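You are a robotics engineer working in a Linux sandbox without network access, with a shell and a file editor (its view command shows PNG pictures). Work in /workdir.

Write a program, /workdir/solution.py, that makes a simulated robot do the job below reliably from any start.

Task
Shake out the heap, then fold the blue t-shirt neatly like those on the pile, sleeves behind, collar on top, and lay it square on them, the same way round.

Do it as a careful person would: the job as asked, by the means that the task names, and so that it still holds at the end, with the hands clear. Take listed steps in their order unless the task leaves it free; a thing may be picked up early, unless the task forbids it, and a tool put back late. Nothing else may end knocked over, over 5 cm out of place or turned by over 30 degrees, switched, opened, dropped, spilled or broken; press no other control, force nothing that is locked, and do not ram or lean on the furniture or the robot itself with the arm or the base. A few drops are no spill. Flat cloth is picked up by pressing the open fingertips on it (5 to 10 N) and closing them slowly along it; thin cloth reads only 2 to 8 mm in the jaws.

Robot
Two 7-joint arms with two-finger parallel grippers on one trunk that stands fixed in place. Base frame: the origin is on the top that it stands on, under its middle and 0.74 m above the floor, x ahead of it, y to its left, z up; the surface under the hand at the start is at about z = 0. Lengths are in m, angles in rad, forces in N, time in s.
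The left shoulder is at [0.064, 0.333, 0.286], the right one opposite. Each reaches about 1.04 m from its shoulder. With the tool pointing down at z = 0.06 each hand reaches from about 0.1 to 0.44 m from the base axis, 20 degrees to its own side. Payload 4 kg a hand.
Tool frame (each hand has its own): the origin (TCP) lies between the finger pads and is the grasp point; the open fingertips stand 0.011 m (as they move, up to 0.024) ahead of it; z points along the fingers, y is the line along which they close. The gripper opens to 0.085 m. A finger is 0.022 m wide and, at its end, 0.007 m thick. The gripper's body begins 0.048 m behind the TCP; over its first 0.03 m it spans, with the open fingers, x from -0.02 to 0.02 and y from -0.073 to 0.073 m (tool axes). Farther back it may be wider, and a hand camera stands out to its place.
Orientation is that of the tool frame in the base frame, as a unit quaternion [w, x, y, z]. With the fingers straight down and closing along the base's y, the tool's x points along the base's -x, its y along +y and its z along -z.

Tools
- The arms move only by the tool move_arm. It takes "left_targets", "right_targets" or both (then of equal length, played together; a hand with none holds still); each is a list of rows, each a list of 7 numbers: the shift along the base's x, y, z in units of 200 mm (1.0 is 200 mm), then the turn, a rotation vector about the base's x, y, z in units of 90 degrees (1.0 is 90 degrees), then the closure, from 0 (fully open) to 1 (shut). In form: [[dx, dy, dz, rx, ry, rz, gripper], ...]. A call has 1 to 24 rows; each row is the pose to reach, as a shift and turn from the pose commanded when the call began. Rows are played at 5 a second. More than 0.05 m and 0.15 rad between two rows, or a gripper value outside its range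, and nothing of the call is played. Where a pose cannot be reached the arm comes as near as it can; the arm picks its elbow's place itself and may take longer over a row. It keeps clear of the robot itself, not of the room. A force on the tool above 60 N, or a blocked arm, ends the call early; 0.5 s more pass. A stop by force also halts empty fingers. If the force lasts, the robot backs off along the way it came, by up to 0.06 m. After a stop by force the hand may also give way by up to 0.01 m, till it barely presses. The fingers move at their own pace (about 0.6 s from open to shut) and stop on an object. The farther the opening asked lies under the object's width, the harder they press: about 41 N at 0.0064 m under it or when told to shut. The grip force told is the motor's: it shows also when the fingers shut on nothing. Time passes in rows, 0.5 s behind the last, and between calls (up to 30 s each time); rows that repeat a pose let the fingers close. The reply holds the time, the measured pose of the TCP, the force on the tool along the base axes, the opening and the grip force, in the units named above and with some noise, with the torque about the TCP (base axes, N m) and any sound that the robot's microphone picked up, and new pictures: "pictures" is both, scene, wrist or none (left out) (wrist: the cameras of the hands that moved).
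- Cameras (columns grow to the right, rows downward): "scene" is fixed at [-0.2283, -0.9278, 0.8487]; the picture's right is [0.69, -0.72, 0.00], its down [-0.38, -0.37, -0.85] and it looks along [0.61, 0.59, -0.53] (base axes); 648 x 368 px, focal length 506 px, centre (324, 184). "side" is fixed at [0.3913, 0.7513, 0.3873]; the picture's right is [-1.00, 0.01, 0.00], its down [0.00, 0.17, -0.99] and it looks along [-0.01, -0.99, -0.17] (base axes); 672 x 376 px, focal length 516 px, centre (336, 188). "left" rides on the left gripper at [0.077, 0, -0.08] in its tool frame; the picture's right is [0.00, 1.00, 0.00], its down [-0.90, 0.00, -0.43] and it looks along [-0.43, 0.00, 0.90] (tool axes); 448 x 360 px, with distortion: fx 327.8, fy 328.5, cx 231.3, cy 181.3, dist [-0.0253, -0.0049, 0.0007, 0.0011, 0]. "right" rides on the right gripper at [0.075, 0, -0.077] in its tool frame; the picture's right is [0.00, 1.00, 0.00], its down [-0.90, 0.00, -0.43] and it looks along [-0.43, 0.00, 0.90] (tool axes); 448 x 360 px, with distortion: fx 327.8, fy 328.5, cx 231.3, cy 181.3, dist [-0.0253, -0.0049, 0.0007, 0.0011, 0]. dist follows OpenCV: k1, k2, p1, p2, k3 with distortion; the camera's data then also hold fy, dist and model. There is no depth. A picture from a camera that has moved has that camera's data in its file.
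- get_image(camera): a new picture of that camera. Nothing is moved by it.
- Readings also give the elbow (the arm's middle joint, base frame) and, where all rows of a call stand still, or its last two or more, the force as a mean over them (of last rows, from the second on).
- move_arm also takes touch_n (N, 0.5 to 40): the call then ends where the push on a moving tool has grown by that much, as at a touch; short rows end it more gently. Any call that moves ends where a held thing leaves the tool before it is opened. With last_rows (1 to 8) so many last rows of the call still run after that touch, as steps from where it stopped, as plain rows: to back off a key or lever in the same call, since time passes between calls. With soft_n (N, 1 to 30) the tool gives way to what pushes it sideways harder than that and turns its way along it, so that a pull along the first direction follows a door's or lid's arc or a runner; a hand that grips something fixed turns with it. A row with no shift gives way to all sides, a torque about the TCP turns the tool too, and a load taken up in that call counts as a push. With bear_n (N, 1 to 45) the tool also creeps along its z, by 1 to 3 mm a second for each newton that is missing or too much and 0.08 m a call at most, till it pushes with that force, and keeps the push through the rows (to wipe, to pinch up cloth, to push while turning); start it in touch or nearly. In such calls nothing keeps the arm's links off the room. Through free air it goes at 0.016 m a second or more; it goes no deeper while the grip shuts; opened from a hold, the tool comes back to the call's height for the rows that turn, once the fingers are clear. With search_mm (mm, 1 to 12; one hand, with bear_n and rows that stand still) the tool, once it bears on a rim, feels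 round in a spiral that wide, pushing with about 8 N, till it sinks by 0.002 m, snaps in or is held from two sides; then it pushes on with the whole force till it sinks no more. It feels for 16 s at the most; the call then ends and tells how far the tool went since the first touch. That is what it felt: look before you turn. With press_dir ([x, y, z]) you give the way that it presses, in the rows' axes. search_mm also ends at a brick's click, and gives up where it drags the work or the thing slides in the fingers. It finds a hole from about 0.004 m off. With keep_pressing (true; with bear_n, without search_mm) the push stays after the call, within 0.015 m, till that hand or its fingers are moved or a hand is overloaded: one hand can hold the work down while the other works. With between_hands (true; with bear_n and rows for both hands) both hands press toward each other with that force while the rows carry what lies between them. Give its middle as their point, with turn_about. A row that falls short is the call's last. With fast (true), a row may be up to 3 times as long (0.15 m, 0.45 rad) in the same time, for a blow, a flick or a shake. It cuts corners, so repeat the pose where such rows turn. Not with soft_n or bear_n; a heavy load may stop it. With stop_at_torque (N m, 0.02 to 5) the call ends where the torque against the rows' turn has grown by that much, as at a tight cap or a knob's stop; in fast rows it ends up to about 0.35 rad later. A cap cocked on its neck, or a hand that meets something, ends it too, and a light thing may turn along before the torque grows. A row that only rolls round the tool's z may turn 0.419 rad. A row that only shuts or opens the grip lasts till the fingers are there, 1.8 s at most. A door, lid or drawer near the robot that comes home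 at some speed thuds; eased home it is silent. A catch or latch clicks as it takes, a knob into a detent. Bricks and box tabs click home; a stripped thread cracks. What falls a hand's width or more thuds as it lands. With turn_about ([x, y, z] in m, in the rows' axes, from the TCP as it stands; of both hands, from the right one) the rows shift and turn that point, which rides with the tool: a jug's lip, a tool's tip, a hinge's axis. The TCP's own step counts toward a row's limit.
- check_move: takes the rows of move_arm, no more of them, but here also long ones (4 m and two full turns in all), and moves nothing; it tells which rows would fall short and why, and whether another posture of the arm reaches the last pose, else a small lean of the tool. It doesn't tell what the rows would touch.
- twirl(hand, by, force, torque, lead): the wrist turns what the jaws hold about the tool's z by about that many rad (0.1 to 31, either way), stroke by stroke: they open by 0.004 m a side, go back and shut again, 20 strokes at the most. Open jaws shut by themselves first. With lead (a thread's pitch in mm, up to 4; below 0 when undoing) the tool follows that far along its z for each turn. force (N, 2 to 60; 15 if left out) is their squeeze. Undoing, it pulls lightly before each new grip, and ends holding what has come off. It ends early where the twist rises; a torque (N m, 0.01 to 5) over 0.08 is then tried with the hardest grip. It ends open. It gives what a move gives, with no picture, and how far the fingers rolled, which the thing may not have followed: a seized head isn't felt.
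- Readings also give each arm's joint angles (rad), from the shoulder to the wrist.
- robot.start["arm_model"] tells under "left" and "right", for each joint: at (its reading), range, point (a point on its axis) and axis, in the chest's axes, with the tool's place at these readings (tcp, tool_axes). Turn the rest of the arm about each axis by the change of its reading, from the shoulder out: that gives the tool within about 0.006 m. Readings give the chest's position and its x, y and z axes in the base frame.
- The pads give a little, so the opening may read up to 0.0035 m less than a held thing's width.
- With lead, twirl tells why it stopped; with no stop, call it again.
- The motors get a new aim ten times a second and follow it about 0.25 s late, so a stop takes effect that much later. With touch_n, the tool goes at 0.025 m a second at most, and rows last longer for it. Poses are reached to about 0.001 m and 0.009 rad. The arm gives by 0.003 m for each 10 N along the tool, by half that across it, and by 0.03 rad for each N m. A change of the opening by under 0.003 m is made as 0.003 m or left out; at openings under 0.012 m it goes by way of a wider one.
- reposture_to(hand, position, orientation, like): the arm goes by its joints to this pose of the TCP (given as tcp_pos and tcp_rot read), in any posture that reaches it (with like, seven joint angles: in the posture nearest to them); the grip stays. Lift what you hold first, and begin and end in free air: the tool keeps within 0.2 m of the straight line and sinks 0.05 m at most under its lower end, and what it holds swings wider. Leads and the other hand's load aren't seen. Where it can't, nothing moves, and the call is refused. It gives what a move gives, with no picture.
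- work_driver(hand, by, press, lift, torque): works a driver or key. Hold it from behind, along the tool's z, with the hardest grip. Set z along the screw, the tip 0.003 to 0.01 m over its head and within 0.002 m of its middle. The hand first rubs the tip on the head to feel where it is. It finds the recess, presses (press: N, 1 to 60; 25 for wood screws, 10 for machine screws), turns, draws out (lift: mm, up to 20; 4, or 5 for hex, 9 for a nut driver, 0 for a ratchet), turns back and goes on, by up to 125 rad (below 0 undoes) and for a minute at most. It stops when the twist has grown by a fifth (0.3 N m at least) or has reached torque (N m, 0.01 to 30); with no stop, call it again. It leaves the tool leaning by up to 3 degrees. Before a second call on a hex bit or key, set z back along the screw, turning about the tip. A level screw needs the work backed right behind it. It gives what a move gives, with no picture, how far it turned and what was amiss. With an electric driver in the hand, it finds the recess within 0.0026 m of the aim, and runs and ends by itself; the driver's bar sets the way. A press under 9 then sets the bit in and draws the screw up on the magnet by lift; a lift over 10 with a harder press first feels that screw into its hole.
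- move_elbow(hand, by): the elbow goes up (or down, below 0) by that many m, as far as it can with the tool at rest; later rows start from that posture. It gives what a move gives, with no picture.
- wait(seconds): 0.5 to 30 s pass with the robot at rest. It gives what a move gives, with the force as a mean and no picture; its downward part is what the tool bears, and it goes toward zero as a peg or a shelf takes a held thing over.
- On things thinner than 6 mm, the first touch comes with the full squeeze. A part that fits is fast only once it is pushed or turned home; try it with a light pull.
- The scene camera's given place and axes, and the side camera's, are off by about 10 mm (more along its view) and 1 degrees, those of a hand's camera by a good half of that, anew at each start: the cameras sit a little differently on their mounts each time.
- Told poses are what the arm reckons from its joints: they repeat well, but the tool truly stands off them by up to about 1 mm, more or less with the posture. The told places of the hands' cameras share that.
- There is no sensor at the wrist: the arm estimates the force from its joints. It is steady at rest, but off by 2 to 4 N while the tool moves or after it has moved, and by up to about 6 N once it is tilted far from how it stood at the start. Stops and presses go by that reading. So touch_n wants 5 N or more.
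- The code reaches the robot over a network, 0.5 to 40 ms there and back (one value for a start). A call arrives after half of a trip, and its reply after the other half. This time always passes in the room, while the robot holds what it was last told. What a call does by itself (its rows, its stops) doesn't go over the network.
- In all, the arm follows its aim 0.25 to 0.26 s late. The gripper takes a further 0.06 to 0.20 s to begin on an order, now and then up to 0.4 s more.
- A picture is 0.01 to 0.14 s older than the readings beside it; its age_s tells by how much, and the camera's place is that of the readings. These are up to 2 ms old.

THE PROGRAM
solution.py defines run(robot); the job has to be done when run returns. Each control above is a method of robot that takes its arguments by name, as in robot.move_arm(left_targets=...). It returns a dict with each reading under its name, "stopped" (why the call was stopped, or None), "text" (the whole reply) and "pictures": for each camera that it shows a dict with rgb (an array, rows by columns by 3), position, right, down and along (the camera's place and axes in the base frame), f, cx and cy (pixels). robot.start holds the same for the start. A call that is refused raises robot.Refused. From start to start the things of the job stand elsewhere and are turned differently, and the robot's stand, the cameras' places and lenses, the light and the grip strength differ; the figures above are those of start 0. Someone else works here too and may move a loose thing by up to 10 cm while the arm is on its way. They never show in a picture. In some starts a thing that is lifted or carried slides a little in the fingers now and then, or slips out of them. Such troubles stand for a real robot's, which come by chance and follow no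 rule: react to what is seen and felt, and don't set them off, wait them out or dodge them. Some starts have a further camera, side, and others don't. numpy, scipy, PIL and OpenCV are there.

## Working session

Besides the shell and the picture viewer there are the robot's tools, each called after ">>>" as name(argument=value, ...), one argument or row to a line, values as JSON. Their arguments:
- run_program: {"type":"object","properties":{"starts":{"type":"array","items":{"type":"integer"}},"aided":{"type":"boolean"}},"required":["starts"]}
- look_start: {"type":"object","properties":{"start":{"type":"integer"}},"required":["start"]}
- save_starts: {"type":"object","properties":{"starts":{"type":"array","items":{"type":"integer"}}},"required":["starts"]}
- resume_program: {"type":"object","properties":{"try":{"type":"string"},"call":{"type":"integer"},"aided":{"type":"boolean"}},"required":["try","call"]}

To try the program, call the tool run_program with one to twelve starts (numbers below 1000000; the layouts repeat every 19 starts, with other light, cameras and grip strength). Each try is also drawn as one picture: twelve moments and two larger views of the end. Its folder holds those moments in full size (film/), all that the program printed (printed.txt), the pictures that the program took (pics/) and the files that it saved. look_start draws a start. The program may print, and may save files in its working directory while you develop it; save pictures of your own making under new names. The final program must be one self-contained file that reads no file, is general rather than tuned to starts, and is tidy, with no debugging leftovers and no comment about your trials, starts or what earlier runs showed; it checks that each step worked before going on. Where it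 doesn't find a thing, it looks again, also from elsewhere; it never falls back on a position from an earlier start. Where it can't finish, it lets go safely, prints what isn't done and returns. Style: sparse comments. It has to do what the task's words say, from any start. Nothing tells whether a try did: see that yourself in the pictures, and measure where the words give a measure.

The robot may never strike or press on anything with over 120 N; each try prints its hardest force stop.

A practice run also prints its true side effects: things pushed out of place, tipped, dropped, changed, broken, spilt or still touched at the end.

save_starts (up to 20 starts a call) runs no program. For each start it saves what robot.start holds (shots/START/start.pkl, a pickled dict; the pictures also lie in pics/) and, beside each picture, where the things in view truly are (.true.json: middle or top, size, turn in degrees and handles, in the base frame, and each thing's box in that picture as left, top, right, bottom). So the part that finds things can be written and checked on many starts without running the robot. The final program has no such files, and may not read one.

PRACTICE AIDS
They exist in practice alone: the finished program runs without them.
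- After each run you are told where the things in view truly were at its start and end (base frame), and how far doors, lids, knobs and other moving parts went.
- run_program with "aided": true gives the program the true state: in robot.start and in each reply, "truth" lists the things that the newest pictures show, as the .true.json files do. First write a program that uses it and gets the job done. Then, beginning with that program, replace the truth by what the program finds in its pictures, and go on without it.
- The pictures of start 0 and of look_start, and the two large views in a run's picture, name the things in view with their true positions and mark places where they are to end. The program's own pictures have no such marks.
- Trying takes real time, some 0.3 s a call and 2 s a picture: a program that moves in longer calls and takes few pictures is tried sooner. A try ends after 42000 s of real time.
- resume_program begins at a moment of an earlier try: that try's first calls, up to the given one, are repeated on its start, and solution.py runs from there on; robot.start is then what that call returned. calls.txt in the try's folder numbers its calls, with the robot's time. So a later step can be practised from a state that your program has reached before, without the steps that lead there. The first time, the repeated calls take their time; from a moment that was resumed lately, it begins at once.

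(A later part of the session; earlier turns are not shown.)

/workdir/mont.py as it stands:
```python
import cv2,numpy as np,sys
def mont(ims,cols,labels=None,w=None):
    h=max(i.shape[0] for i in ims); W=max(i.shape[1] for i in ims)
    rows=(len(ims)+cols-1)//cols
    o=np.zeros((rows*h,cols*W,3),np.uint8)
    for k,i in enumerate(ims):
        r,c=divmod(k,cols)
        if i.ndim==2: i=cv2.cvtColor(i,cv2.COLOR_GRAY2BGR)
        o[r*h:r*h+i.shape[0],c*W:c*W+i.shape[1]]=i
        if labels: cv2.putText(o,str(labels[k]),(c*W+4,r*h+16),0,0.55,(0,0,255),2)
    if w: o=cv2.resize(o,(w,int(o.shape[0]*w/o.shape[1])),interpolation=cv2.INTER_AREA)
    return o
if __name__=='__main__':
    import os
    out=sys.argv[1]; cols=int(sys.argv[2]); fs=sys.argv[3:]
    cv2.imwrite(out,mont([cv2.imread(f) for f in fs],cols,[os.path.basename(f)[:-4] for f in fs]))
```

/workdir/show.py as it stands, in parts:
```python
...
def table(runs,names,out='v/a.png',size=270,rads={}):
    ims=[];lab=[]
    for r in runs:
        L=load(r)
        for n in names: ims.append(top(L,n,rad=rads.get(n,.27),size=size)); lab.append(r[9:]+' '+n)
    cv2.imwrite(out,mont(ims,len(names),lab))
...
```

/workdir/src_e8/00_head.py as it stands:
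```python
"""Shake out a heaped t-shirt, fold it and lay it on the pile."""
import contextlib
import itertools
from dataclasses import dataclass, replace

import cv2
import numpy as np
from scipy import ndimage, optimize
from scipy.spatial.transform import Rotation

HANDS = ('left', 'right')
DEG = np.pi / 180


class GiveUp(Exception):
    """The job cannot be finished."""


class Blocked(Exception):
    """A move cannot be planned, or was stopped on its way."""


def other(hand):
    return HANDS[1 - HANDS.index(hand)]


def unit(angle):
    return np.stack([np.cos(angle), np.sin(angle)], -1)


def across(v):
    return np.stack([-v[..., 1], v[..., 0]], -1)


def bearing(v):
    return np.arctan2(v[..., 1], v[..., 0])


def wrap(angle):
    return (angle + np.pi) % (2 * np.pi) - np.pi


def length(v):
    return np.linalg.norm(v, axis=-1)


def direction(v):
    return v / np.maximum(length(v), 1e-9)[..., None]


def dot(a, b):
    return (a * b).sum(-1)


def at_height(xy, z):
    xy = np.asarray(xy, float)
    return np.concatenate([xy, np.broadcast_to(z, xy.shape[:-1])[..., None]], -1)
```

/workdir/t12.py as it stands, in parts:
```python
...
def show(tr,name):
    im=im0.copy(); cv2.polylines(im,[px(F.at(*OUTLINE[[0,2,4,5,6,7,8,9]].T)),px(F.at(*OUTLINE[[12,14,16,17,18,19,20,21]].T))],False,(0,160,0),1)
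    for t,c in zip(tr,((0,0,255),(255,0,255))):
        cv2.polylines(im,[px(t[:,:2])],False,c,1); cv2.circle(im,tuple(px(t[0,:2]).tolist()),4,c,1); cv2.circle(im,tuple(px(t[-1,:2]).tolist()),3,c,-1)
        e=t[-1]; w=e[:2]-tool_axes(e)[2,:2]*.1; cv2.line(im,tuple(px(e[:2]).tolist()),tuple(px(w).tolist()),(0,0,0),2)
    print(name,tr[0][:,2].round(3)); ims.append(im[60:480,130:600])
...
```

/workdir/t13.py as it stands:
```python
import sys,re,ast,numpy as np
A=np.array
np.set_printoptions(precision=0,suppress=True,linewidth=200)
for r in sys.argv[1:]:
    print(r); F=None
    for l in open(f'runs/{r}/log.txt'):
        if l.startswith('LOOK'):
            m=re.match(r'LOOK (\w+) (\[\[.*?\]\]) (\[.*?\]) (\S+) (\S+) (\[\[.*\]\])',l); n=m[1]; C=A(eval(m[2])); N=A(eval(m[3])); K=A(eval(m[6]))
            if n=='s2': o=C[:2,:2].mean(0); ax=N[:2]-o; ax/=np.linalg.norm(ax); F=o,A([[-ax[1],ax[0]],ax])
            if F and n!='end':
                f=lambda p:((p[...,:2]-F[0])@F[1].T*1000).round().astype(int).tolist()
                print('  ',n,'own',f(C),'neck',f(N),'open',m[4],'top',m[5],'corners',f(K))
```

>>> run_program(
  starts=[513,227,224,235,240,270,201,206,229,207,238,231],
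  aided=true,
)

```text
start 513: the program ran to its end; ended at 253 s after 156 calls; force stops 0; side effects: none; picture: runs/013_start513/film.png
truly, at the start (base frame, m): blue t-shirt middle [0.473, -0.26, 0.034], its own corners (two of the hem, then the upper outer ends) [[0.379, -0.24, 0.002], [0.455, -0.294, 0.001], [0.518, -0.349, 0.001], [0.475, -0.155, 0.001]], the middle of its top edge [0.579, -0.256, 0.009], 24% lying open; folded blue t-shirt middle [0.261, -0.486, 0.03], turned -77.0 degrees; folded blue t-shirt middle [0.254, -0.479, 0.01], turned -80.0 degrees
truly, at the end (base frame, m): blue t-shirt middle [0.245, -0.49, 0.058], its own corners (two of the hem, then the upper outer ends) [[0.282, -0.444, 0.051], [0.32, -0.506, 0.045], [0.298, -0.491, 0.049], [0.291, -0.464, 0.048]], the middle of its top edge [0.35, -0.464, 0.042], 28% lying open; folded blue t-shirt middle [0.261, -0.486, 0.03], turned -77.0 degrees; folded blue t-shirt middle [0.254, -0.479, 0.01], turned -80.0 degrees; label feeder middle [0.216, 0.42, 0.038], turned -90.0 degrees
truly, parts that move: dispatch carton front flap turns from -90 (shut) to 60 (open) degrees: 6 at the start, 6 to 6 on the way, 6 at the end; dispatch carton left flap turns from -90 (shut) to 60 (open) degrees: 7 at the start, 7 to 7 on the way, 7 at the end
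The shirt lies folded on the pile.

start 227: the program ran to its end; ended at 318 s after 202 calls; force stops 0; side effects: none; picture: runs/013_start227/film.png
truly, at the start (base frame, m): blue t-shirt middle [0.456, -0.262, 0.034], its own corners (two of the hem, then the upper outer ends) [[0.361, -0.269, 0.002], [0.448, -0.299, 0.001], [0.524, -0.335, 0.001], [0.43, -0.161, 0.001]], the middle of its top edge [0.557, -0.229, 0.009], 24% lying open; folded blue t-shirt middle [0.15, -0.515, 0.03], turned -70.0 degrees; folded blue t-shirt middle [0.142, -0.509, 0.01], turned -73.0 degrees
truly, at the end (base frame, m): blue t-shirt middle [0.129, -0.518, 0.058], its own corners (two of the hem, then the upper outer ends) [[0.139, -0.415, 0.044], [0.186, -0.596, 0.059], [0.163, -0.512, 0.044], [0.165, -0.483, 0.056]], the middle of its top edge [0.227, -0.482, 0.042], 28% lying open; folded blue t-shirt middle [0.15, -0.515, 0.03], turned -70.0 degrees; folded blue t-shirt middle [0.142, -0.509, 0.01], turned -73.0 degrees; dispatch carton front flap middle [-0.03, -0.75, -0.03], turned to 6.0 degrees (shut -90.0, open 60.0)
truly, parts that move: dispatch carton front flap turns from -90 (shut) to 60 (open) degrees: 6 at the start, 6 to 6 on the way, 6 at the end; dispatch carton left flap turns from -90 (shut) to 60 (open) degrees: 7 at the start, 7 to 7 on the way, 7 at the end
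The shirt lies folded on the pile.

start 224: the program ran to its end; ended at 283 s after 173 calls; force stops 0; side effects: none; picture: runs/013_start224/film.png
truly, at the start (base frame, m): blue t-shirt middle [0.529, -0.434, 0.034], its own corners (two of the hem, then the upper outer ends) [[0.434, -0.443, 0.002], [0.522, -0.472, 0.001], [0.598, -0.506, 0.001], [0.501, -0.334, 0.001]], the middle of its top edge [0.63, -0.399, 0.009], 24% lying open; folded blue t-shirt middle [0.248, -0.586, 0.03], turned -121.0 degrees; folded blue t-shirt middle [0.239, -0.576, 0.01], turned -123.0 degrees
truly, at the end (base frame, m): blue t-shirt middle [0.238, -0.578, 0.057], its own corners (two of the hem, then the upper outer ends) [[0.362, -0.518, 0.043], [0.283, -0.664, 0.046], [0.273, -0.568, 0.046], [0.27, -0.612, 0.057]], the middle of its top edge [0.32, -0.638, 0.042], 29% lying open; folded blue t-shirt middle [0.248, -0.586, 0.03], turned -121.0 degrees; folded blue t-shirt middle [0.239, -0.576, 0.01], turned -123.0 degrees
truly, parts that move: dispatch carton front flap turns from -90 (shut) to 60 (open) degrees: 6 at the start, 6 to 6 on the way, 6 at the end; dispatch carton left flap turns from -90 (shut) to 60 (open) degrees: 7 at the start, 7 to 7 on the way, 7 at the end
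The shirt lies folded on the pile.

start 235: the program ran to its end; ended at 581 s after 386 calls; force stops 0; side effects: none; picture: runs/013_start235/film.png
truly, at the start (base frame, m): blue t-shirt middle [0.573, -0.176, 0.034], its own corners (two of the hem, then the upper outer ends) [[0.547, -0.268, 0.002], [0.606, -0.197, 0.001], [0.665, -0.138, 0.001], [0.469, -0.167, 0.001]], the middle of its top edge [0.577, -0.07, 0.009], 24% lying open; folded blue t-shirt middle [0.507, -0.487, 0.03], turned -67.0 degrees; folded blue t-shirt middle [0.497, -0.489, 0.01], turned -70.0 degrees
truly, at the end (base frame, m): blue t-shirt middle [0.252, -0.195, 0.007], its own corners (two of the hem, then the upper outer ends) [[0.026, -0.122, 0.009], [0.265, -0.116, 0.016], [0.392, -0.344, 0.006], [0.214, 0.003, 0.007]], the middle of its top edge [0.395, -0.151, 0.002], 61% lying open; folded blue t-shirt middle [0.507, -0.487, 0.03], turned -67.0 degrees; folded blue t-shirt middle [0.497, -0.489, 0.01], turned -70.0 degrees; label feeder middle [-0.144, 0.167, 0.038], turned -45.0 degrees
truly, parts that move: dispatch carton front flap turns from -90 (shut) to 60 (open) degrees: 6 at the start, 6 to 6 on the way, 6 at the end
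Starting anew: stopped in row 4 (left hand): the arm was blocked (upper arm on something outside); the commanded pose is now the measured one.
Stopped: the shirt does not come to lie open.
Not done: the shirt is not stacked.

start 240: the program ran to its end; ended at 108 s after 52 calls; force stops 0; side effects: none; picture: runs/013_start240/film.png
truly, at the start (base frame, m): blue t-shirt middle [0.577, -0.098, 0.034], its own corners (two of the hem, then the upper outer ends) [[0.52, -0.176, 0.002], [0.6, -0.129, 0.001], [0.676, -0.094, 0.001], [0.482, -0.053, 0.001]], the middle of its top edge [0.617, 0.0, 0.009], 24% lying open; folded blue t-shirt middle [0.546, -0.478, 0.03], turned -52.0 degrees; folded blue t-shirt middle [0.538, -0.479, 0.01], turned -55.0 degrees
truly, at the end (base frame, m): blue t-shirt middle [0.577, -0.098, 0.034], its own corners (two of the hem, then the upper outer ends) [[0.52, -0.176, 0.002], [0.6, -0.129, 0.001], [0.676, -0.094, 0.001], [0.482, -0.053, 0.001]], the middle of its top edge [0.617, 0.0, 0.009], 24% lying open
Stopped: the pile is not to be seen.
Not done: the shirt is not shaken out, folded or stacked.

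start 270: the program ran to its end; ended at 235 s after 163 calls; force stops 0; side effects: none; picture: runs/013_start270/film.png
truly, at the start (base frame, m): blue t-shirt middle [0.501, -0.142, 0.034], its own corners (two of the hem, then the upper outer ends) [[0.44, -0.216, 0.002], [0.522, -0.173, 0.001], [0.6, -0.142, 0.001], [0.409, -0.092, 0.001]], the middle of its top edge [0.545, -0.045, 0.009], 23% lying open; folded blue t-shirt middle [0.347, -0.482, 0.03], turned -55.0 degrees; folded blue t-shirt middle [0.338, -0.483, 0.01], turned -57.0 degrees
truly, at the end (base frame, m): blue t-shirt middle [0.342, -0.486, 0.056], its own corners (two of the hem, then the upper outer ends) [[0.373, -0.397, 0.044], [0.446, -0.481, 0.044], [0.363, -0.419, 0.052], [0.392, -0.469, 0.051]], the middle of its top edge [0.427, -0.44, 0.042], 27% lying open; folded blue t-shirt middle [0.347, -0.482, 0.03], turned -55.0 degrees; folded blue t-shirt middle [0.338, -0.483, 0.01], turned -57.0 degrees; dispatch carton front flap middle [0.438, -0.763, -0.03], turned to 6.0 degrees (shut -90.0, open 60.0)
truly, parts that move: dispatch carton front flap turns from -90 (shut) to 60 (open) degrees: 6 at the start, 6 to 6 on the way, 6 at the end
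The shirt lies folded on the pile.

start 201: the program ran to its end; ended at 238 s after 160 calls; force stops 0; side effects: none; picture: runs/013_start201/film.png
truly, at the start (base frame, m): blue t-shirt middle [0.409, 0.056, 0.034], its own corners (two of the hem, then the upper outer ends) [[0.36, -0.025, 0.002], [0.435, 0.028, 0.001], [0.508, 0.069, 0.001], [0.311, 0.093, 0.001]], the middle of its top edge [0.441, 0.158, 0.009], 23% lying open; folded blue t-shirt middle [0.349, -0.359, 0.03], turned -36.0 degrees; folded blue t-shirt middle [0.339, -0.359, 0.01], turned -38.0 degrees
truly, at the end (base frame, m): blue t-shirt middle [0.343, -0.367, 0.057], its own corners (two of the hem, then the upper outer ends) [[0.351, -0.271, 0.046], [0.437, -0.332, 0.047], [0.374, -0.337, 0.047], [0.346, -0.327, 0.048]], the middle of its top edge [0.405, -0.293, 0.042], 27% lying open; folded blue t-shirt middle [0.349, -0.359, 0.03], turned -36.0 degrees; folded blue t-shirt middle [0.339, -0.359, 0.01], turned -38.0 degrees
truly, parts that move: dispatch carton front flap turns from -90 (shut) to 60 (open) degrees: 6 at the start, 6 to 6 on the way, 6 at the end
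The shirt lies folded on the pile.

start 206: the program ran to its end; ended at 205 s after 143 calls; force stops 0; side effects: none; picture: runs/013_start206/film.png
truly, at the start (base frame, m): blue t-shirt middle [0.535, -0.112, 0.034], its own corners (two of the hem, then the upper outer ends) [[0.459, -0.171, 0.002], [0.549, -0.147, 0.001], [0.632, -0.135, 0.001], [0.456, -0.043, 0.001]], the middle of its top edge [0.6, -0.028, 0.009], 24% lying open; folded blue t-shirt middle [0.426, -0.424, 0.03], turned -43.0 degrees; folded blue t-shirt middle [0.419, -0.424, 0.01], turned -46.0 degrees
truly, at the end (base frame, m): blue t-shirt middle [0.417, -0.432, 0.055], its own corners (two of the hem, then the upper outer ends) [[0.424, -0.354, 0.046], [0.502, -0.399, 0.048], [0.43, -0.397, 0.045], [0.444, -0.384, 0.049]], the middle of its top edge [0.498, -0.369, 0.042], 28% lying open; folded blue t-shirt middle [0.426, -0.424, 0.03], turned -43.0 degrees; folded blue t-shirt middle [0.419, -0.424, 0.01], turned -46.0 degrees
The shirt lies folded on the pile.

start 229: the program ran to its end; ended at 105 s after 56 calls; force stops 0; side effects: none; picture: runs/013_start229/film.png
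truly, at the start (base frame, m): blue t-shirt middle [0.431, 0.029, 0.034], its own corners (two of the hem, then the upper outer ends) [[0.374, -0.048, 0.002], [0.454, -0.001, 0.001], [0.53, 0.033, 0.001], [0.337, 0.074, 0.001]], the middle of its top edge [0.471, 0.127, 0.009], 23% lying open; folded blue t-shirt middle [0.365, -0.295, 0.03], turned -33.0 degrees; folded blue t-shirt middle [0.355, -0.295, 0.01], turned -35.0 degrees
truly, at the end (base frame, m): blue t-shirt middle [0.431, 0.029, 0.034], its own corners (two of the hem, then the upper outer ends) [[0.374, -0.048, 0.002], [0.454, -0.001, 0.001], [0.53, 0.033, 0.001], [0.337, 0.074, 0.001]], the middle of its top edge [0.471, 0.127, 0.009], 23% lying open
truly, parts that move: dispatch carton front flap turns from -90 (shut) to 60 (open) degrees: 6 at the start, 6 to 6 on the way, 6 at the end; dispatch carton left flap turns from -90 (shut) to 60 (open) degrees: 7 at the start, 7 to 7 on the way, 7 at the end; dispatch carton right flap turns from -90 (shut) to 60 (open) degrees: 5 at the start, 5 to 5 on the way, 5 at the end
Stopped: the pile is not to be seen.
Not done: the shirt is not shaken out, folded or stacked.

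start 207: the program ran to its end; ended at 60 s after 37 calls; force stops 0; side effects: none; picture: runs/013_start207/film.png
truly, at the start (base frame, m): blue t-shirt middle [0.519, -0.075, 0.034], its own corners (two of the hem, then the upper outer ends) [[0.464, -0.153, 0.002], [0.543, -0.105, 0.001], [0.619, -0.069, 0.001], [0.425, -0.031, 0.001]], the middle of its top edge [0.558, 0.024, 0.009], 24% lying open; folded blue t-shirt middle [0.444, -0.336, 0.03], turned -45.0 degrees; folded blue t-shirt middle [0.437, -0.336, 0.01], turned -47.0 degrees
truly, at the end (base frame, m): blue t-shirt middle [0.519, -0.075, 0.034], its own corners (two of the hem, then the upper outer ends) [[0.464, -0.153, 0.002], [0.543, -0.105, 0.001], [0.619, -0.069, 0.001], [0.425, -0.031, 0.001]], the middle of its top edge [0.558, 0.024, 0.009], 24% lying open; label feeder middle [-0.25, 0.273, 0.038], turned -45.0 degrees
Stopped: the pile is not to be seen.
Not done: the shirt is not shaken out, folded or stacked.

start 238: the program ran to its end; ended at 209 s after 142 calls; force stops 0; side effects: none; picture: runs/013_start238/film.png
truly, at the start (base frame, m): blue t-shirt middle [0.482, -0.027, 0.034], its own corners (two of the hem, then the upper outer ends) [[0.416, -0.096, 0.002], [0.501, -0.06, 0.001], [0.581, -0.036, 0.001], [0.394, 0.03, 0.001]], the middle of its top edge [0.535, 0.065, 0.009], 23% lying open; folded blue t-shirt middle [0.375, -0.299, 0.03], turned -45.0 degrees; folded blue t-shirt middle [0.367, -0.3, 0.01], turned -48.0 degrees
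truly, at the end (base frame, m): blue t-shirt middle [0.367, -0.307, 0.057], its own corners (two of the hem, then the upper outer ends) [[0.384, -0.204, 0.044], [0.473, -0.289, 0.044], [0.379, -0.282, 0.047], [0.389, -0.265, 0.059]], the middle of its top edge [0.44, -0.237, 0.042], 27% lying open; folded blue t-shirt middle [0.375, -0.299, 0.03], turned -45.0 degrees; folded blue t-shirt middle [0.367, -0.3, 0.01], turned -48.0 degrees
The shirt lies folded on the pile.

start 231: the program ran to its end; ended at 290 s after 176 calls; force stops 0; side effects: none; picture: runs/013_start231/film.png
truly, at the start (base frame, m): blue t-shirt middle [0.455, 0.024, 0.034], its own corners (two of the hem, then the upper outer ends) [[0.363, -0.001, 0.002], [0.455, -0.014, 0.001], [0.536, -0.034, 0.001], [0.41, 0.119, 0.001]], the middle of its top edge [0.548, 0.076, 0.009], 24% lying open; folded blue t-shirt middle [0.253, -0.228, 0.03], turned -85.0 degrees; folded blue t-shirt middle [0.247, -0.223, 0.01], turned -88.0 degrees
truly, at the end (base frame, m): blue t-shirt middle [0.236, -0.232, 0.057], its own corners (two of the hem, then the upper outer ends) [[0.295, -0.197, 0.064], [0.321, -0.274, 0.046], [0.276, -0.195, 0.051], [0.281, -0.242, 0.052]], the middle of its top edge [0.336, -0.234, 0.042], 26% lying open; folded blue t-shirt middle [0.253, -0.228, 0.03], turned -85.0 degrees; folded blue t-shirt middle [0.247, -0.223, 0.01], turned -88.0 degrees
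truly, parts that move: dispatch carton left flap turns from -90 (shut) to 60 (open) degrees: 7 at the start, 7 to 7 on the way, 7 at the end; dispatch carton front flap turns from -90 (shut) to 60 (open) degrees: 6 at the start, 6 to 6 on the way, 6 at the end
The shirt lies folded on the pile.
```

```bash
cd /workdir; python3 t15.py $(for s in 513 227 206 224 270 238 201 231; do echo 013_start$s; done) | cut -c1-260; for s in 240 229 207 235; do echo == $s; grep -v '^#' runs/013_start$s/log.txt | cut -c1-200 | head -70; done
```

```text
013_start513 corners [[75, -97], [78, 91], [-83, 81], [-70, -103]] own [[-36, 30], [33, 53], [13, 35], [-15, 34]] neck [-1, 92] top 0.083 {'lies_open': 0.28}
013_start227 corners [[70, -94], [69, 89], [-94, 65], [-72, -97]] own [[-98, 24], [88, 6], [2, 13], [-25, 25]] neck [-5, 84] top 0.083 {'lies_open': 0.28}
013_start206 corners [[70, -97], [88, 86], [-76, 89], [-82, -90]] own [[-49, 50], [39, 70], [-15, 22], [-14, 42]] neck [15, 89] top 0.078 {'lies_open': 0.28}
013_start224 corners [[82, 87], [-117, 63], [-70, -90], [70, -90]] own [[-117, 63], [49, 70], [-28, 12], [11, 32]] neck [7, 88] top 0.084 {'lies_open': 0.29}
013_start270 corners [[95, 82], [-74, 86], [-66, -98], [69, -85]] own [[-55, 70], [56, 82], [-42, 49], [15, 44]] neck [11, 90] top 0.077 {'lies_open': 0.27}
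013_start238 corners [[72, -93], [78, 88], [-78, 85], [-75, -92]] own [[-61, 74], [62, 76], [-9, 15], [-14, 34]] neck [2, 90] top 0.079 {'lies_open': 0.27}
013_start201 corners [[74, -90], [91, 81], [-77, 82], [-79, -89]] own [[-50, 72], [55, 74], [7, 32], [-21, 24]] neck [7, 86] top 0.082 {'lies_open': 0.27}
013_start231 corners [[70, -98], [78, 84], [-62, 88], [-65, -102]] own [[-27, 45], [52, 64], [-31, 26], [16, 27]] neck [13, 82] top 0.082 {'lies_open': 0.26}
{'name': 'folded blue t-shirt', 'centre': [0.253, -0.228, 0.03], 'size': [0.18, 0.199, 0.02], 'yaw': -85.0, 'tilt': 0, 'foot_top_z': [0.02, 0.041]}
== 240
FIT PILE_OUTLINE [ 0.536 -0.496] -53.6 0.61
FIT PILE_OUTLINE [ 0.54  -0.477] 34.8 0.73
FIT PILE_OUTLINE [ 0.54  -0.477] 34.8 0.73
FIT PILE_OUTLINE [ 0.539 -0.476] 35.6 0.80
FIT PILE_OUTLINE [ 0.539 -0.476] 35.6 0.80
FIT PILE_OUTLINE [ 0.539 -0.476] 35.6 0.80
FIT PILE_OUTLINE [ 0.539 -0.476] 35.6 0.80
FIT PILE_OUTLINE [ 0.539 -0.476] 35.6 0.80
FIT PILE_OUTLINE [ 0.539 -0.476] 35.6 0.80
FIT PILE_OUTLINE [ 0.539 -0.476] 35.6 0.80
FIT PILE_OUTLINE [ 0.539 -0.476] 35.6 0.80
FIT PILE_OUTLINE [ 0.539 -0.476] 35.6 0.80
RAISE survey GiveUp('the pile is not to be seen')
ACTION down
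== 229
FIT PILE_OUTLINE [ 0.371 -0.301] 57.0 0.72
FIT PILE_OUTLINE [ 0.369 -0.292] 56.8 0.78
FIT PILE_OUTLINE [ 0.369 -0.292] 56.8 0.78
FIT PILE_OUTLINE [ 0.369 -0.292] 56.8 0.78
FIT PILE_OUTLINE [ 0.369 -0.292] 56.8 0.78
FIT PILE_OUTLINE [ 0.369 -0.292] 56.8 0.78
FIT PILE_OUTLINE [ 0.369 -0.291] 57.1 0.76
FIT PILE_OUTLINE [ 0.369 -0.291] 57.1 0.76
FIT PILE_OUTLINE [ 0.369 -0.291] 57.1 0.76
FIT PILE_OUTLINE [ 0.369 -0.291] 57.1 0.76
FIT PILE_OUTLINE [ 0.369 -0.291] 57.1 0.76
FIT PILE_OUTLINE [ 0.369 -0.291] 57.1 0.76
RAISE survey GiveUp('the pile is not to be seen')
ACTION down
== 207
FIT PILE_OUTLINE [ 0.432 -0.344] 133.5 0.67
FIT PILE_OUTLINE [ 0.447 -0.334] 42.7 0.74
FIT PILE_OUTLINE [ 0.447 -0.334] 42.7 0.74
FIT PILE_OUTLINE [ 0.447 -0.334] 42.7 0.74
FIT PILE_OUTLINE [ 0.447 -0.334] 42.7 0.74
FIT PILE_OUTLINE [ 0.447 -0.334] 42.7 0.74
FIT PILE_OUTLINE [ 0.447 -0.334] 42.7 0.74
FIT PILE_OUTLINE [ 0.447 -0.334] 42.7 0.74
FIT PILE_OUTLINE [ 0.447 -0.334] 42.7 0.74
FIT PILE_OUTLINE [ 0.447 -0.334] 42.7 0.74
FIT PILE_OUTLINE [ 0.447 -0.334] 42.7 0.74
FIT PILE_OUTLINE [ 0.447 -0.334] 42.7 0.74
RAISE survey GiveUp('the pile is not to be seen')
ACTION down
== 235
FIT PILE_OUTLINE [ 0.495 -0.487] 23.0 0.81
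SURVEY cpu 0.5 [ 0.495 -0.487] 23.0 [ 0.577 -0.192] (array([0.707, 0.707]), np.float64(0.453)) [[np.float64(-0.0883924349881798), np.float64(0.15275177304964538), 0.08, 0.09]]
FIT PILE_OUTLINE [ 0.506 -0.489] 22.5 1.00
PILE cpu 0.4 [ 0.506 -0.489] 22.5 0.03876345701709894 [-0.001  0.007  0.001  0.011  0.002  0.   ]
PLACES cpu 5.9 [10. 20.] [('9.4', '[ 0.183 -0.024] -30.0'), ('9.5', '[ 0.134 -0.04 ] -15.0'), ('10.6', '[ 0.157 -0.09 ] 0.0'), ('13.7', '[0.214 0.046] -45.0')]
SEEN cpu 0.2 [ 0.567 -0.18 ] area 0.0252 [-0.001  0.007  0.001  0.011  0.002  0.   ]
LOOK heap [[0.547, -0.268, 0.002], [0.606, -0.197, 0.001], [0.665, -0.138, 0.001], [0.469, -0.167, 0.001]] [0.577, -0.07, 0.009] 0.24 0.121 [[0.587, -0.276, 0.004], [0.679, -0.138, 0.007], [0.571, -0.
FIT OPEN_OUTLINE None 0.00
FIT HEM_OUTLINE [ 0.616 -0.262] 155.4 0.37
ACTION s1
PLAN cpu 0.3 0 ('left', 'right') strain 0.6 cost 2.6
MOVED False
SEEN cpu 0.3 [ 0.326 -0.05 ] area 0.0792 [-0.001  0.006  0.001  0.012  0.004  0.   ]
LOOK s1 [[0.168, -0.165, 0.002], [0.441, -0.201, 0.002], [0.556, 0.016, 0.008], [0.142, 0.088, 0.008]] [0.34, -0.016, 0.002] 0.71 0.031 [[0.441, -0.205, 0.012], [0.566, 0.031, 0.008], [0.133, 0.107, 0
FIT OPEN_OUTLINE [0.384 0.173] -107.3 0.45
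FIT HEM_OUTLINE [ 0.305 -0.187] 81.4 0.96
ACTION s2
PLAN cpu 0.2 0 ('right', 'left') strain 0.0 cost 0.9
MOVED False
SEEN cpu 0.4 [ 0.324 -0.096] area 0.1083 [-0.001  0.006  0.001  0.013  0.003  0.   ]
LOOK s2 [[0.174, 0.097, 0.002], [0.108, -0.181, 0.002], [0.377, -0.271, 0.001], [0.442, 0.035, 0.001]] [0.503, -0.142, 0.002] 0.94 0.028 [[0.402, -0.3, 0.009], [0.495, 0.035, 0.014], [0.174, 0.097, 0.
FIT OPEN_OUTLINE [ 0.137 -0.047] -14.4 1.00
FIT HEM_OUTLINE [ 0.147 -0.049] -14.7 1.00
ACTION side0
FRAME [ 0.137 -0.047] -14.4
PLAN cpu 0.0 0 ('left', 'right') strain 0.0 cost 0.0
MOVED False
SEEN cpu 0.2 [ 0.327 -0.072] area 0.0781 [-0.001  0.006  0.001  0.013  0.003  0.   ]
LOOK side0 [[0.177, 0.078, 0.002], [0.13, -0.1, 0.002], [0.411, -0.126, 0.001], [0.445, 0.033, 0.001]] [0.492, -0.164, 0.002] 0.7 0.029 [[0.485, -0.214, 0.013], [0.496, 0.01, 0.008], [0.177, 0.078, 0.
FIT LEFT_OUTLINE [ 0.13  -0.067] -14.8 0.93
ACTION side1
FRAME [ 0.13  -0.067] -14.8
PLAN cpu 0.0 0 ('left', 'right') strain 0.0 cost 0.0
MOVED False
SEEN cpu 0.2 [ 0.315 -0.093] area 0.0492 [-0.001  0.006  0.001  0.013  0.003  0.   ]
LOOK side1 [[0.15, -0.023, 0.002], [0.135, -0.092, 0.002], [0.419, -0.108, 0.001], [0.441, -0.073, 0.001]] [0.505, -0.144, 0.002] 0.45 0.036 [[0.491, -0.197, 0.004], [0.518, -0.083, 0.012], [0.164, 0.
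ACTION end
FRAME [ 0.136 -0.049] -14.6
FIT PILE_OUTLINE [ 0.507 -0.489] 22.3 1.00
PILE cpu 0.1 [ 0.507 -0.489] 22.3 0.03876345701709894 [-0.001  0.006  0.001  0.013  0.003  0.   ]
PLAN cpu 0.2 0 ('right', 'left') strain 0.1 cost 1.6
MOVED False
RAISE stack Blocked('stopped in row 4 (left hand): the arm was blocked (upper arm on something outside); the commanded pose is now the measured one')
ACTION down
SEEN cpu 0.2 [ 0.314 -0.092] area 0.0497 [-0.001  0.006  0.001  0.013  0.003  0.   ]
LOOK down [[0.15, -0.023, 0.002], [0.135, -0.092, 0.002], [0.419, -0.108, 0.001], [0.441, -0.073, 0.001]] [0.505, -0.144, 0.002] 0.45 0.036 [[0.491, -0.197, 0.004], [0.518, -0.083, 0.012], [0.164, 0.0
FIT OPEN_OUTLINE None 0.00
FIT HEM_OUTLINE [ 0.274 -0.153] 79.0 0.76
ACTION s2_2
PLAN cpu 0.2 0 ('right', 'left') strain 0.0 cost 0.9
MOVED False
SEEN cpu 0.4 [ 0.236 -0.111] area 0.0795 [-0.001  0.006  0.001  0.013  0.003  0.   ]
LOOK s2_2 [[0.375, 0.039, 0.002], [0.208, 0.096, 0.002], [0.226, -0.186, 0.005], [0.372, -0.254, 0.008]] [0.143, -0.274, 0.002] 0.7 0.023 [[0.372, -0.254, 0.008], [0.375, 0.04, 0.012], [0.164, 0.104, 
FIT OPEN_OUTLINE None 0.00
FIT HEM_OUTLINE [ 0.122 -0.118] -12.3 0.72
ACTION s2_3
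PLAN cpu 0.2 0 ('right', 'left') strain 0.1 cost 4.2
MOVED False
SEEN cpu 0.3 [ 0.304 -0.061] area 0.0730 [-0.001  0.006  0.001  0.013  0.003  0.   ]
LOOK s2_3 [[0.478, 0.052, 0.002], [0.331, 0.101, 0.002], [0.274, -0.129, 0.002], [0.378, -0.236, 0.008]] [0.157, -0.176, 0.002] 0.64 0.035 [[0.378, -0.236, 0.008], [0.478, 0.052, 0.002], [0.309, 0.149
FIT OPEN_OUTLINE None 0.00
FIT HEM_OUTLINE [ 0.2   -0.035] -30.9 0.71
ACTION s2_4
PLAN cpu 0.2 0 ('right', 'left') strain 0.1 cost 2.0
MOVED False
SEEN cpu 0.3 [ 0.289 -0.05 ] area 0.0702 [-0.001  0.006  0.001  0.013  0.003  0.   ]
LOOK s2_4 [[0.449, 0.074, 0.002], [0.324, 0.108, 0.002], [0.26, -0.119, 0.001], [0.367, -0.217, 0.007]] [0.141, -0.164, 0.005] 0.62 0.031 [[0.367, -0.217, 0.007], [0.454, 0.072, 0.011], [0.303, 0.16, 
FIT OPEN_OUTLINE None 0.00
FIT HEM_OUTLINE [ 0.187 -0.027] -29.2 0.69
ACTION s1_2
```

View /workdir/v/a.png

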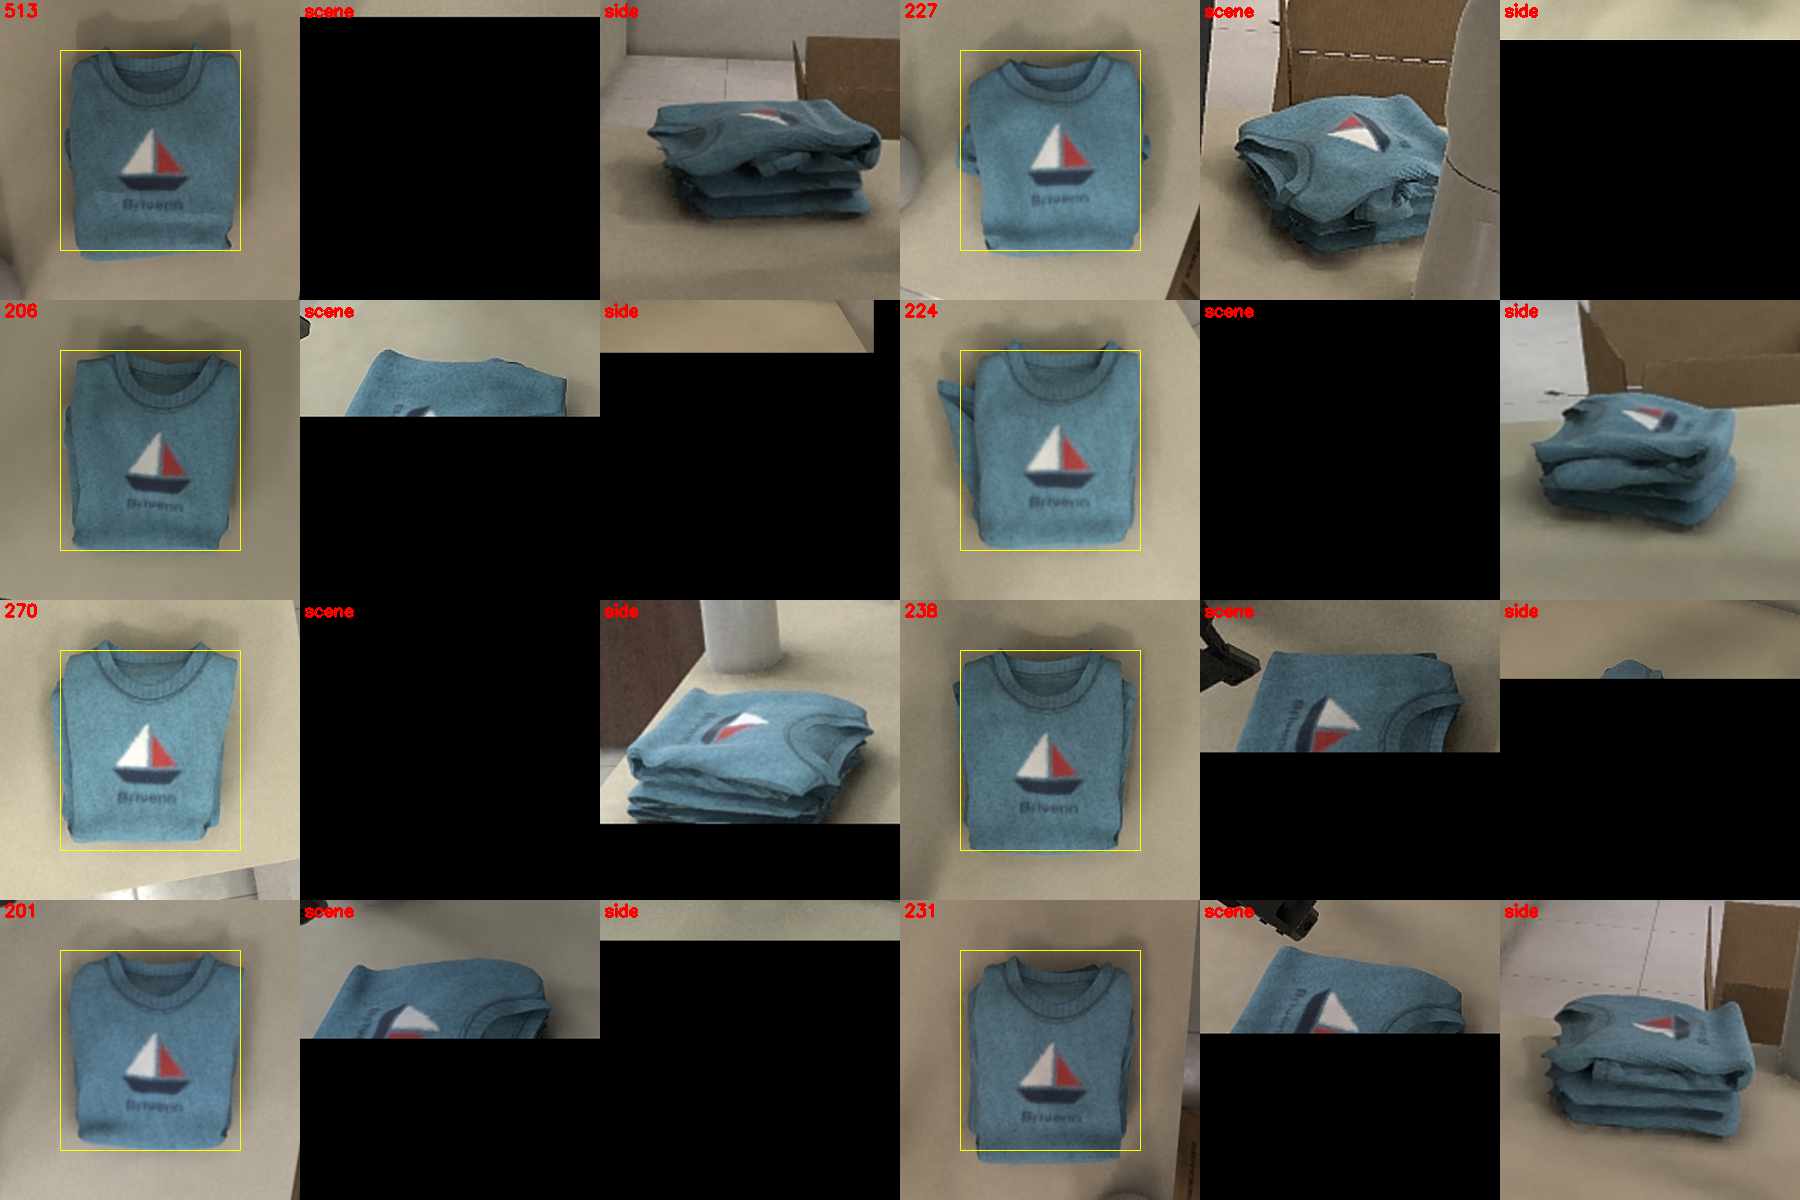

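```bash
cd /workdir; python3 - <<'E'
import show
show.table(['013_start%d'%s for s in (513,227,206,224,270,238)],['heap','s1','s2','side0','side1','end'],size=290,rads=dict(heap=.15,end=.15))
E
python3 t13.py $(for s in 513 227 206 224 270 238 201 231; do echo 013_start$s; done) | grep -v ' s2 ' | cut -c1-200; grep -n -B8 -A5 'upper arm' runs/013_start235/log.txt | cut -c1-330 | head -40
```

```text
013_start513
   side0 own [[117, 7], [-26, -8], [-17, 270], [159, 269]] neck [-26, 368] open 0.67 top 0.029 corners [[-93, -6], [-67, 383], [147, 315], [117, 7]]
   side1 own [[9, -6], [-24, -6], [-4, 268], [35, 289]] neck [2, 368] open 0.46 top 0.029 corners [[-80, -3], [-61, 371], [75, 362], [71, -5]]
013_start227
   s2_2 own [[69, 370], [205, 131], [13, -24], [-130, 302]] neck [-127, 119] open 0.81 top 0.031 corners [[24, -33], [-142, 310], [90, 393], [228, 136]]
   s2_3 own [[93, 387], [223, 153], [65, 38], [-142, 324]] neck [-111, 120] open 0.81 top 0.034 corners [[-7, 14], [-145, 338], [97, 400], [241, 152]]
   side0 own [[103, 364], [197, 161], [-26, 150], [-134, 317]] neck [-95, 96] open 0.62 top 0.031 corners [[-81, 52], [-133, 330], [118, 375], [217, 173]]
   side1 own [[111, 335], [192, 164], [-27, 152], [-62, 177]] neck [-112, 122] open 0.43 top 0.031 corners [[-88, 65], [-140, 192], [153, 333], [212, 176]]
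013_start206
   side0 own [[116, 9], [-25, -12], [-20, 265], [154, 266]] neck [-32, 353] open 0.66 top 0.028 corners [[-90, -11], [-76, 366], [146, 310], [109, 1]]
   side1 own [[23, -2], [0, -6], [-20, 265], [20, 294]] neck [-4, 360] open 0.46 top 0.03 corners [[-66, 361], [67, 356], [82, -11], [-65, -13]]
013_start224
   side0 own [[113, -8], [-57, -5], [-25, 269], [148, 254]] neck [-26, 367] open 0.67 top 0.027 corners [[-68, 381], [137, 313], [113, -8], [-102, -2]]
   side1 own [[32, -12], [-44, -4], [-5, 267], [28, 288]] neck [-3, 366] open 0.45 top 0.03 corners [[-51, 380], [58, 367], [78, -9], [-86, 10]]
013_start270
   side0 own [[118, 4], [-26, -6], [-32, 268], [170, 275]] neck [-30, 372] open 0.68 top 0.024 corners [[-92, -5], [-67, 389], [155, 307], [118, 4]]
   side1 own [[30, -5], [0, -5], [-3, 268], [37, 296]] neck [-3, 374] open 0.43 top 0.028 corners [[-68, -2], [-49, 389], [62, 373], [84, 1]]
013_start238
   side0 own [[116, 11], [-32, -15], [-16, 265], [138, 259]] neck [-22, 364] open 0.66 top 0.026 corners [[-91, -10], [-71, 371], [140, 315], [116, 11]]
   side1 own [[59, -9], [-28, -15], [1, 263], [40, 286]] neck [2, 365] open 0.45 top 0.029 corners [[-79, -7], [-52, 371], [61, 366], [91, -7]]
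013_start201
   side0 own [[112, -8], [-54, -7], [-15, 271], [131, 265]] neck [-23, 365] open 0.69 top 0.025 corners [[-102, -8], [-79, 368], [150, 304], [112, -8]]
   side1 own [[13, -10], [-47, -9], [-10, 274], [60, 284]] neck [-3, 368] open 0.47 top 0.03 corners [[-98, -5], [-50, 384], [71, 360], [58, -9]]
013_start231
   side0 own [[120, 3], [-36, 0], [-7, 280], [156, 276]] neck [-24, 374] open 0.68 top 0.03 corners [[-93, -1], [-77, 377], [154, 320], [120, 3]]
   side1 own [[18, -3], [-18, 0], [10, 281], [9, 303]] neck [-2, 375] open 0.44 top 0.027 corners [[-82, 3], [-58, 375], [73, 369], [72, -1]]
154-FIT PILE_OUTLINE [ 0.507 -0.489] 22.3 1.00
155-PILE cpu 0.1 [ 0.507 -0.489] 22.3 0.03876345701709894 [-0.001  0.006  0.001  0.013  0.003  0.   ]
156-PLAN cpu 0.2 0 ('right', 'left') strain 0.1 cost 1.6
157-#141 t=208.2 move_arm r4 3.0s/8 | l [0.285 0.179 0.369] F[-1 -1 -1] w0.0111 q[ 0.9 -0.2  0.3  1.8  0.   1.4  0.1] | r [ 0.475 -0.397  0.289] F[2 0 0] w0.0764 q[ 0.3  0.2  0.6  1.8 -0.2  1.   0.3] 
158-#142 t=209.8 move_arm r5 1.6s/4 | l [0.314 0.113 0.286] F[-1 -1  2] w0.0248 q[ 1.  -0.1  0.4  2.  -0.1  1.   0.6] | r [ 0.438 -0.28   0.236] F[ 0 -2  0] w0.0691 q[ 0.8  0.3  0.7  1.9 -0.2  1.1 -0.6] 
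159-#143 t=212.4 reposture r0 2.6s/9 | r [ 0.438 -0.28   0.237] F[ 1 -1  0] w0.0691 q[ 0.2  0.2  0.   1.8  0.   1.1 -0.8] 
160-#144 t=214.2 move_arm r6 1.8s/5 | l [0.332 0.02  0.186] F[-1 -3  0] w0.0421 q[ 0.9  0.3  0.4  2.1 -0.8  0.7  1.7] | r [ 0.355 -0.18   0.172] F[ 1 -2  0] w0.0564 q[ 0.4  0.2  0.   2.1 -0.2  0.8 -1.6] 
161-#145 t=215.9 move_arm r3 1.7s/5 | l [ 0.334 -0.031  0.137] F[ 0 -2  0] w0.0508 q[ 0.7  0.5  0.2  2.1 -1.   0.7  2.1] | r [ 0.302 -0.148  0.14 ] F[-1 -1  0] w0.0491 q[ 0.5  0.2  0.   2.4 -0.4  0.5 -2. ] 
162:#146 t=219.1 reposture r0 3.2s/9 | l [ 0.325 -0.028  0.13 ] F[ 0 -3  0] w0.0508 q[ 0.3  0.5 -0.4  2.  -0.6  0.5  1.8] stopped (left hand): the arm was blocked (upper arm on something outside); the commanded pose is now the measured one the left upper arm leant on something, up to 40 N hardest press of base, trunk or arm so f
163-#147 t=220.3 move_elbo r0 1.2s/3 | l [ 0.325 -0.028  0.13 ] F[ 0 -2  0] w0.0508 q[ 0.5  0.5 -0.2  2.  -0.8  0.6  1.9]  left hand out of reach, approached as far as the arm can: row 1 hardest press of base, trunk or arm so far: 32 N stops so far: 1
164-MOVED False
165:#150 t=222.4 move_arm r4 2.1s/8 | l [ 0.324 -0.03   0.062] F[-1 -2 -1] w0.0508 q[ 0.4  0.7 -0.2  2.1 -1.   0.4  2.2] | r [ 0.303 -0.148  0.067] F[ 0  0 -1] w0.0491 q[ 0.4  0.4 -0.1  2.4 -0.6  0.2 -1.7] stopped in row 4 (left hand): the arm was blocked (upper arm on something outside); the commanded pose is now the measured o
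166:RAISE stack Blocked('stopped in row 4 (left hand): the arm was blocked (upper arm on something outside); the commanded pose is now the measured one')
167-ACTION down
168-#153 t=223.8 move_arm r3 1.4s/3 | l [ 0.325 -0.03   0.07 ] F[-1 -3 -2] w0.0400 q[ 0.4  0.7 -0.2  2.1 -1.   0.4  2.2] | r [ 0.303 -0.148  0.072] F[ 0 -1 -1] w0.0405 q[ 0.4  0.4 -0.1  2.4 -0.6  0.2 -1.7]  hardest press of base, trunk or arm so far: 32 N stops so far: 2
169-#154 t=224.7 move_arm r2 0.9s/3 | l [ 0.324 -0.029  0.149] F[-1 -3 -2] w0.0400 q[ 0.5  0.5 -0.1  2.  -0.8  0.7  1.9] | r [ 0.302 -0.149  0.152] F[-1 -1 -1] w0.0405 q[ 0.6  0.1  0.2  2.3 -0.3  0.6 -2. ]  hardest press of base, trunk or arm so far: 32 N stops so far: 2
170-#155 t=226.8 move_arm r6 2.1s/5 | l [0.306 0.125 0.305] F[ 0 -2 -1] w0.0181 q[ 0.9 -0.1  0.3  2.  -0.1  1.   0.6] | r [ 0.312 -0.101  0.263] F[-1 -2  0] w0.0648 q[ 0.9  0.2  0.1  1.8  0.   1.2 -2.5]  hardest press of base, trunk or arm so far: 32 N stops so far: 2
171-#156 t=228.3 move_arm r5 1.5s/4 | l [0.253 0.226 0.435] F[-1 -3 -1] w0.0000 q[ 0.7 -0.2  0.1  1.6  0.   1.7 -0.1] | r [ 0.315 -0.062  0.351] F[ 0 -2  0] w0.0853 q[ 1.   0.3  0.1  1.4  0.2  1.7 -2.5]  hardest press of base, trunk or arm so far: 32 N stops so far: 2
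```

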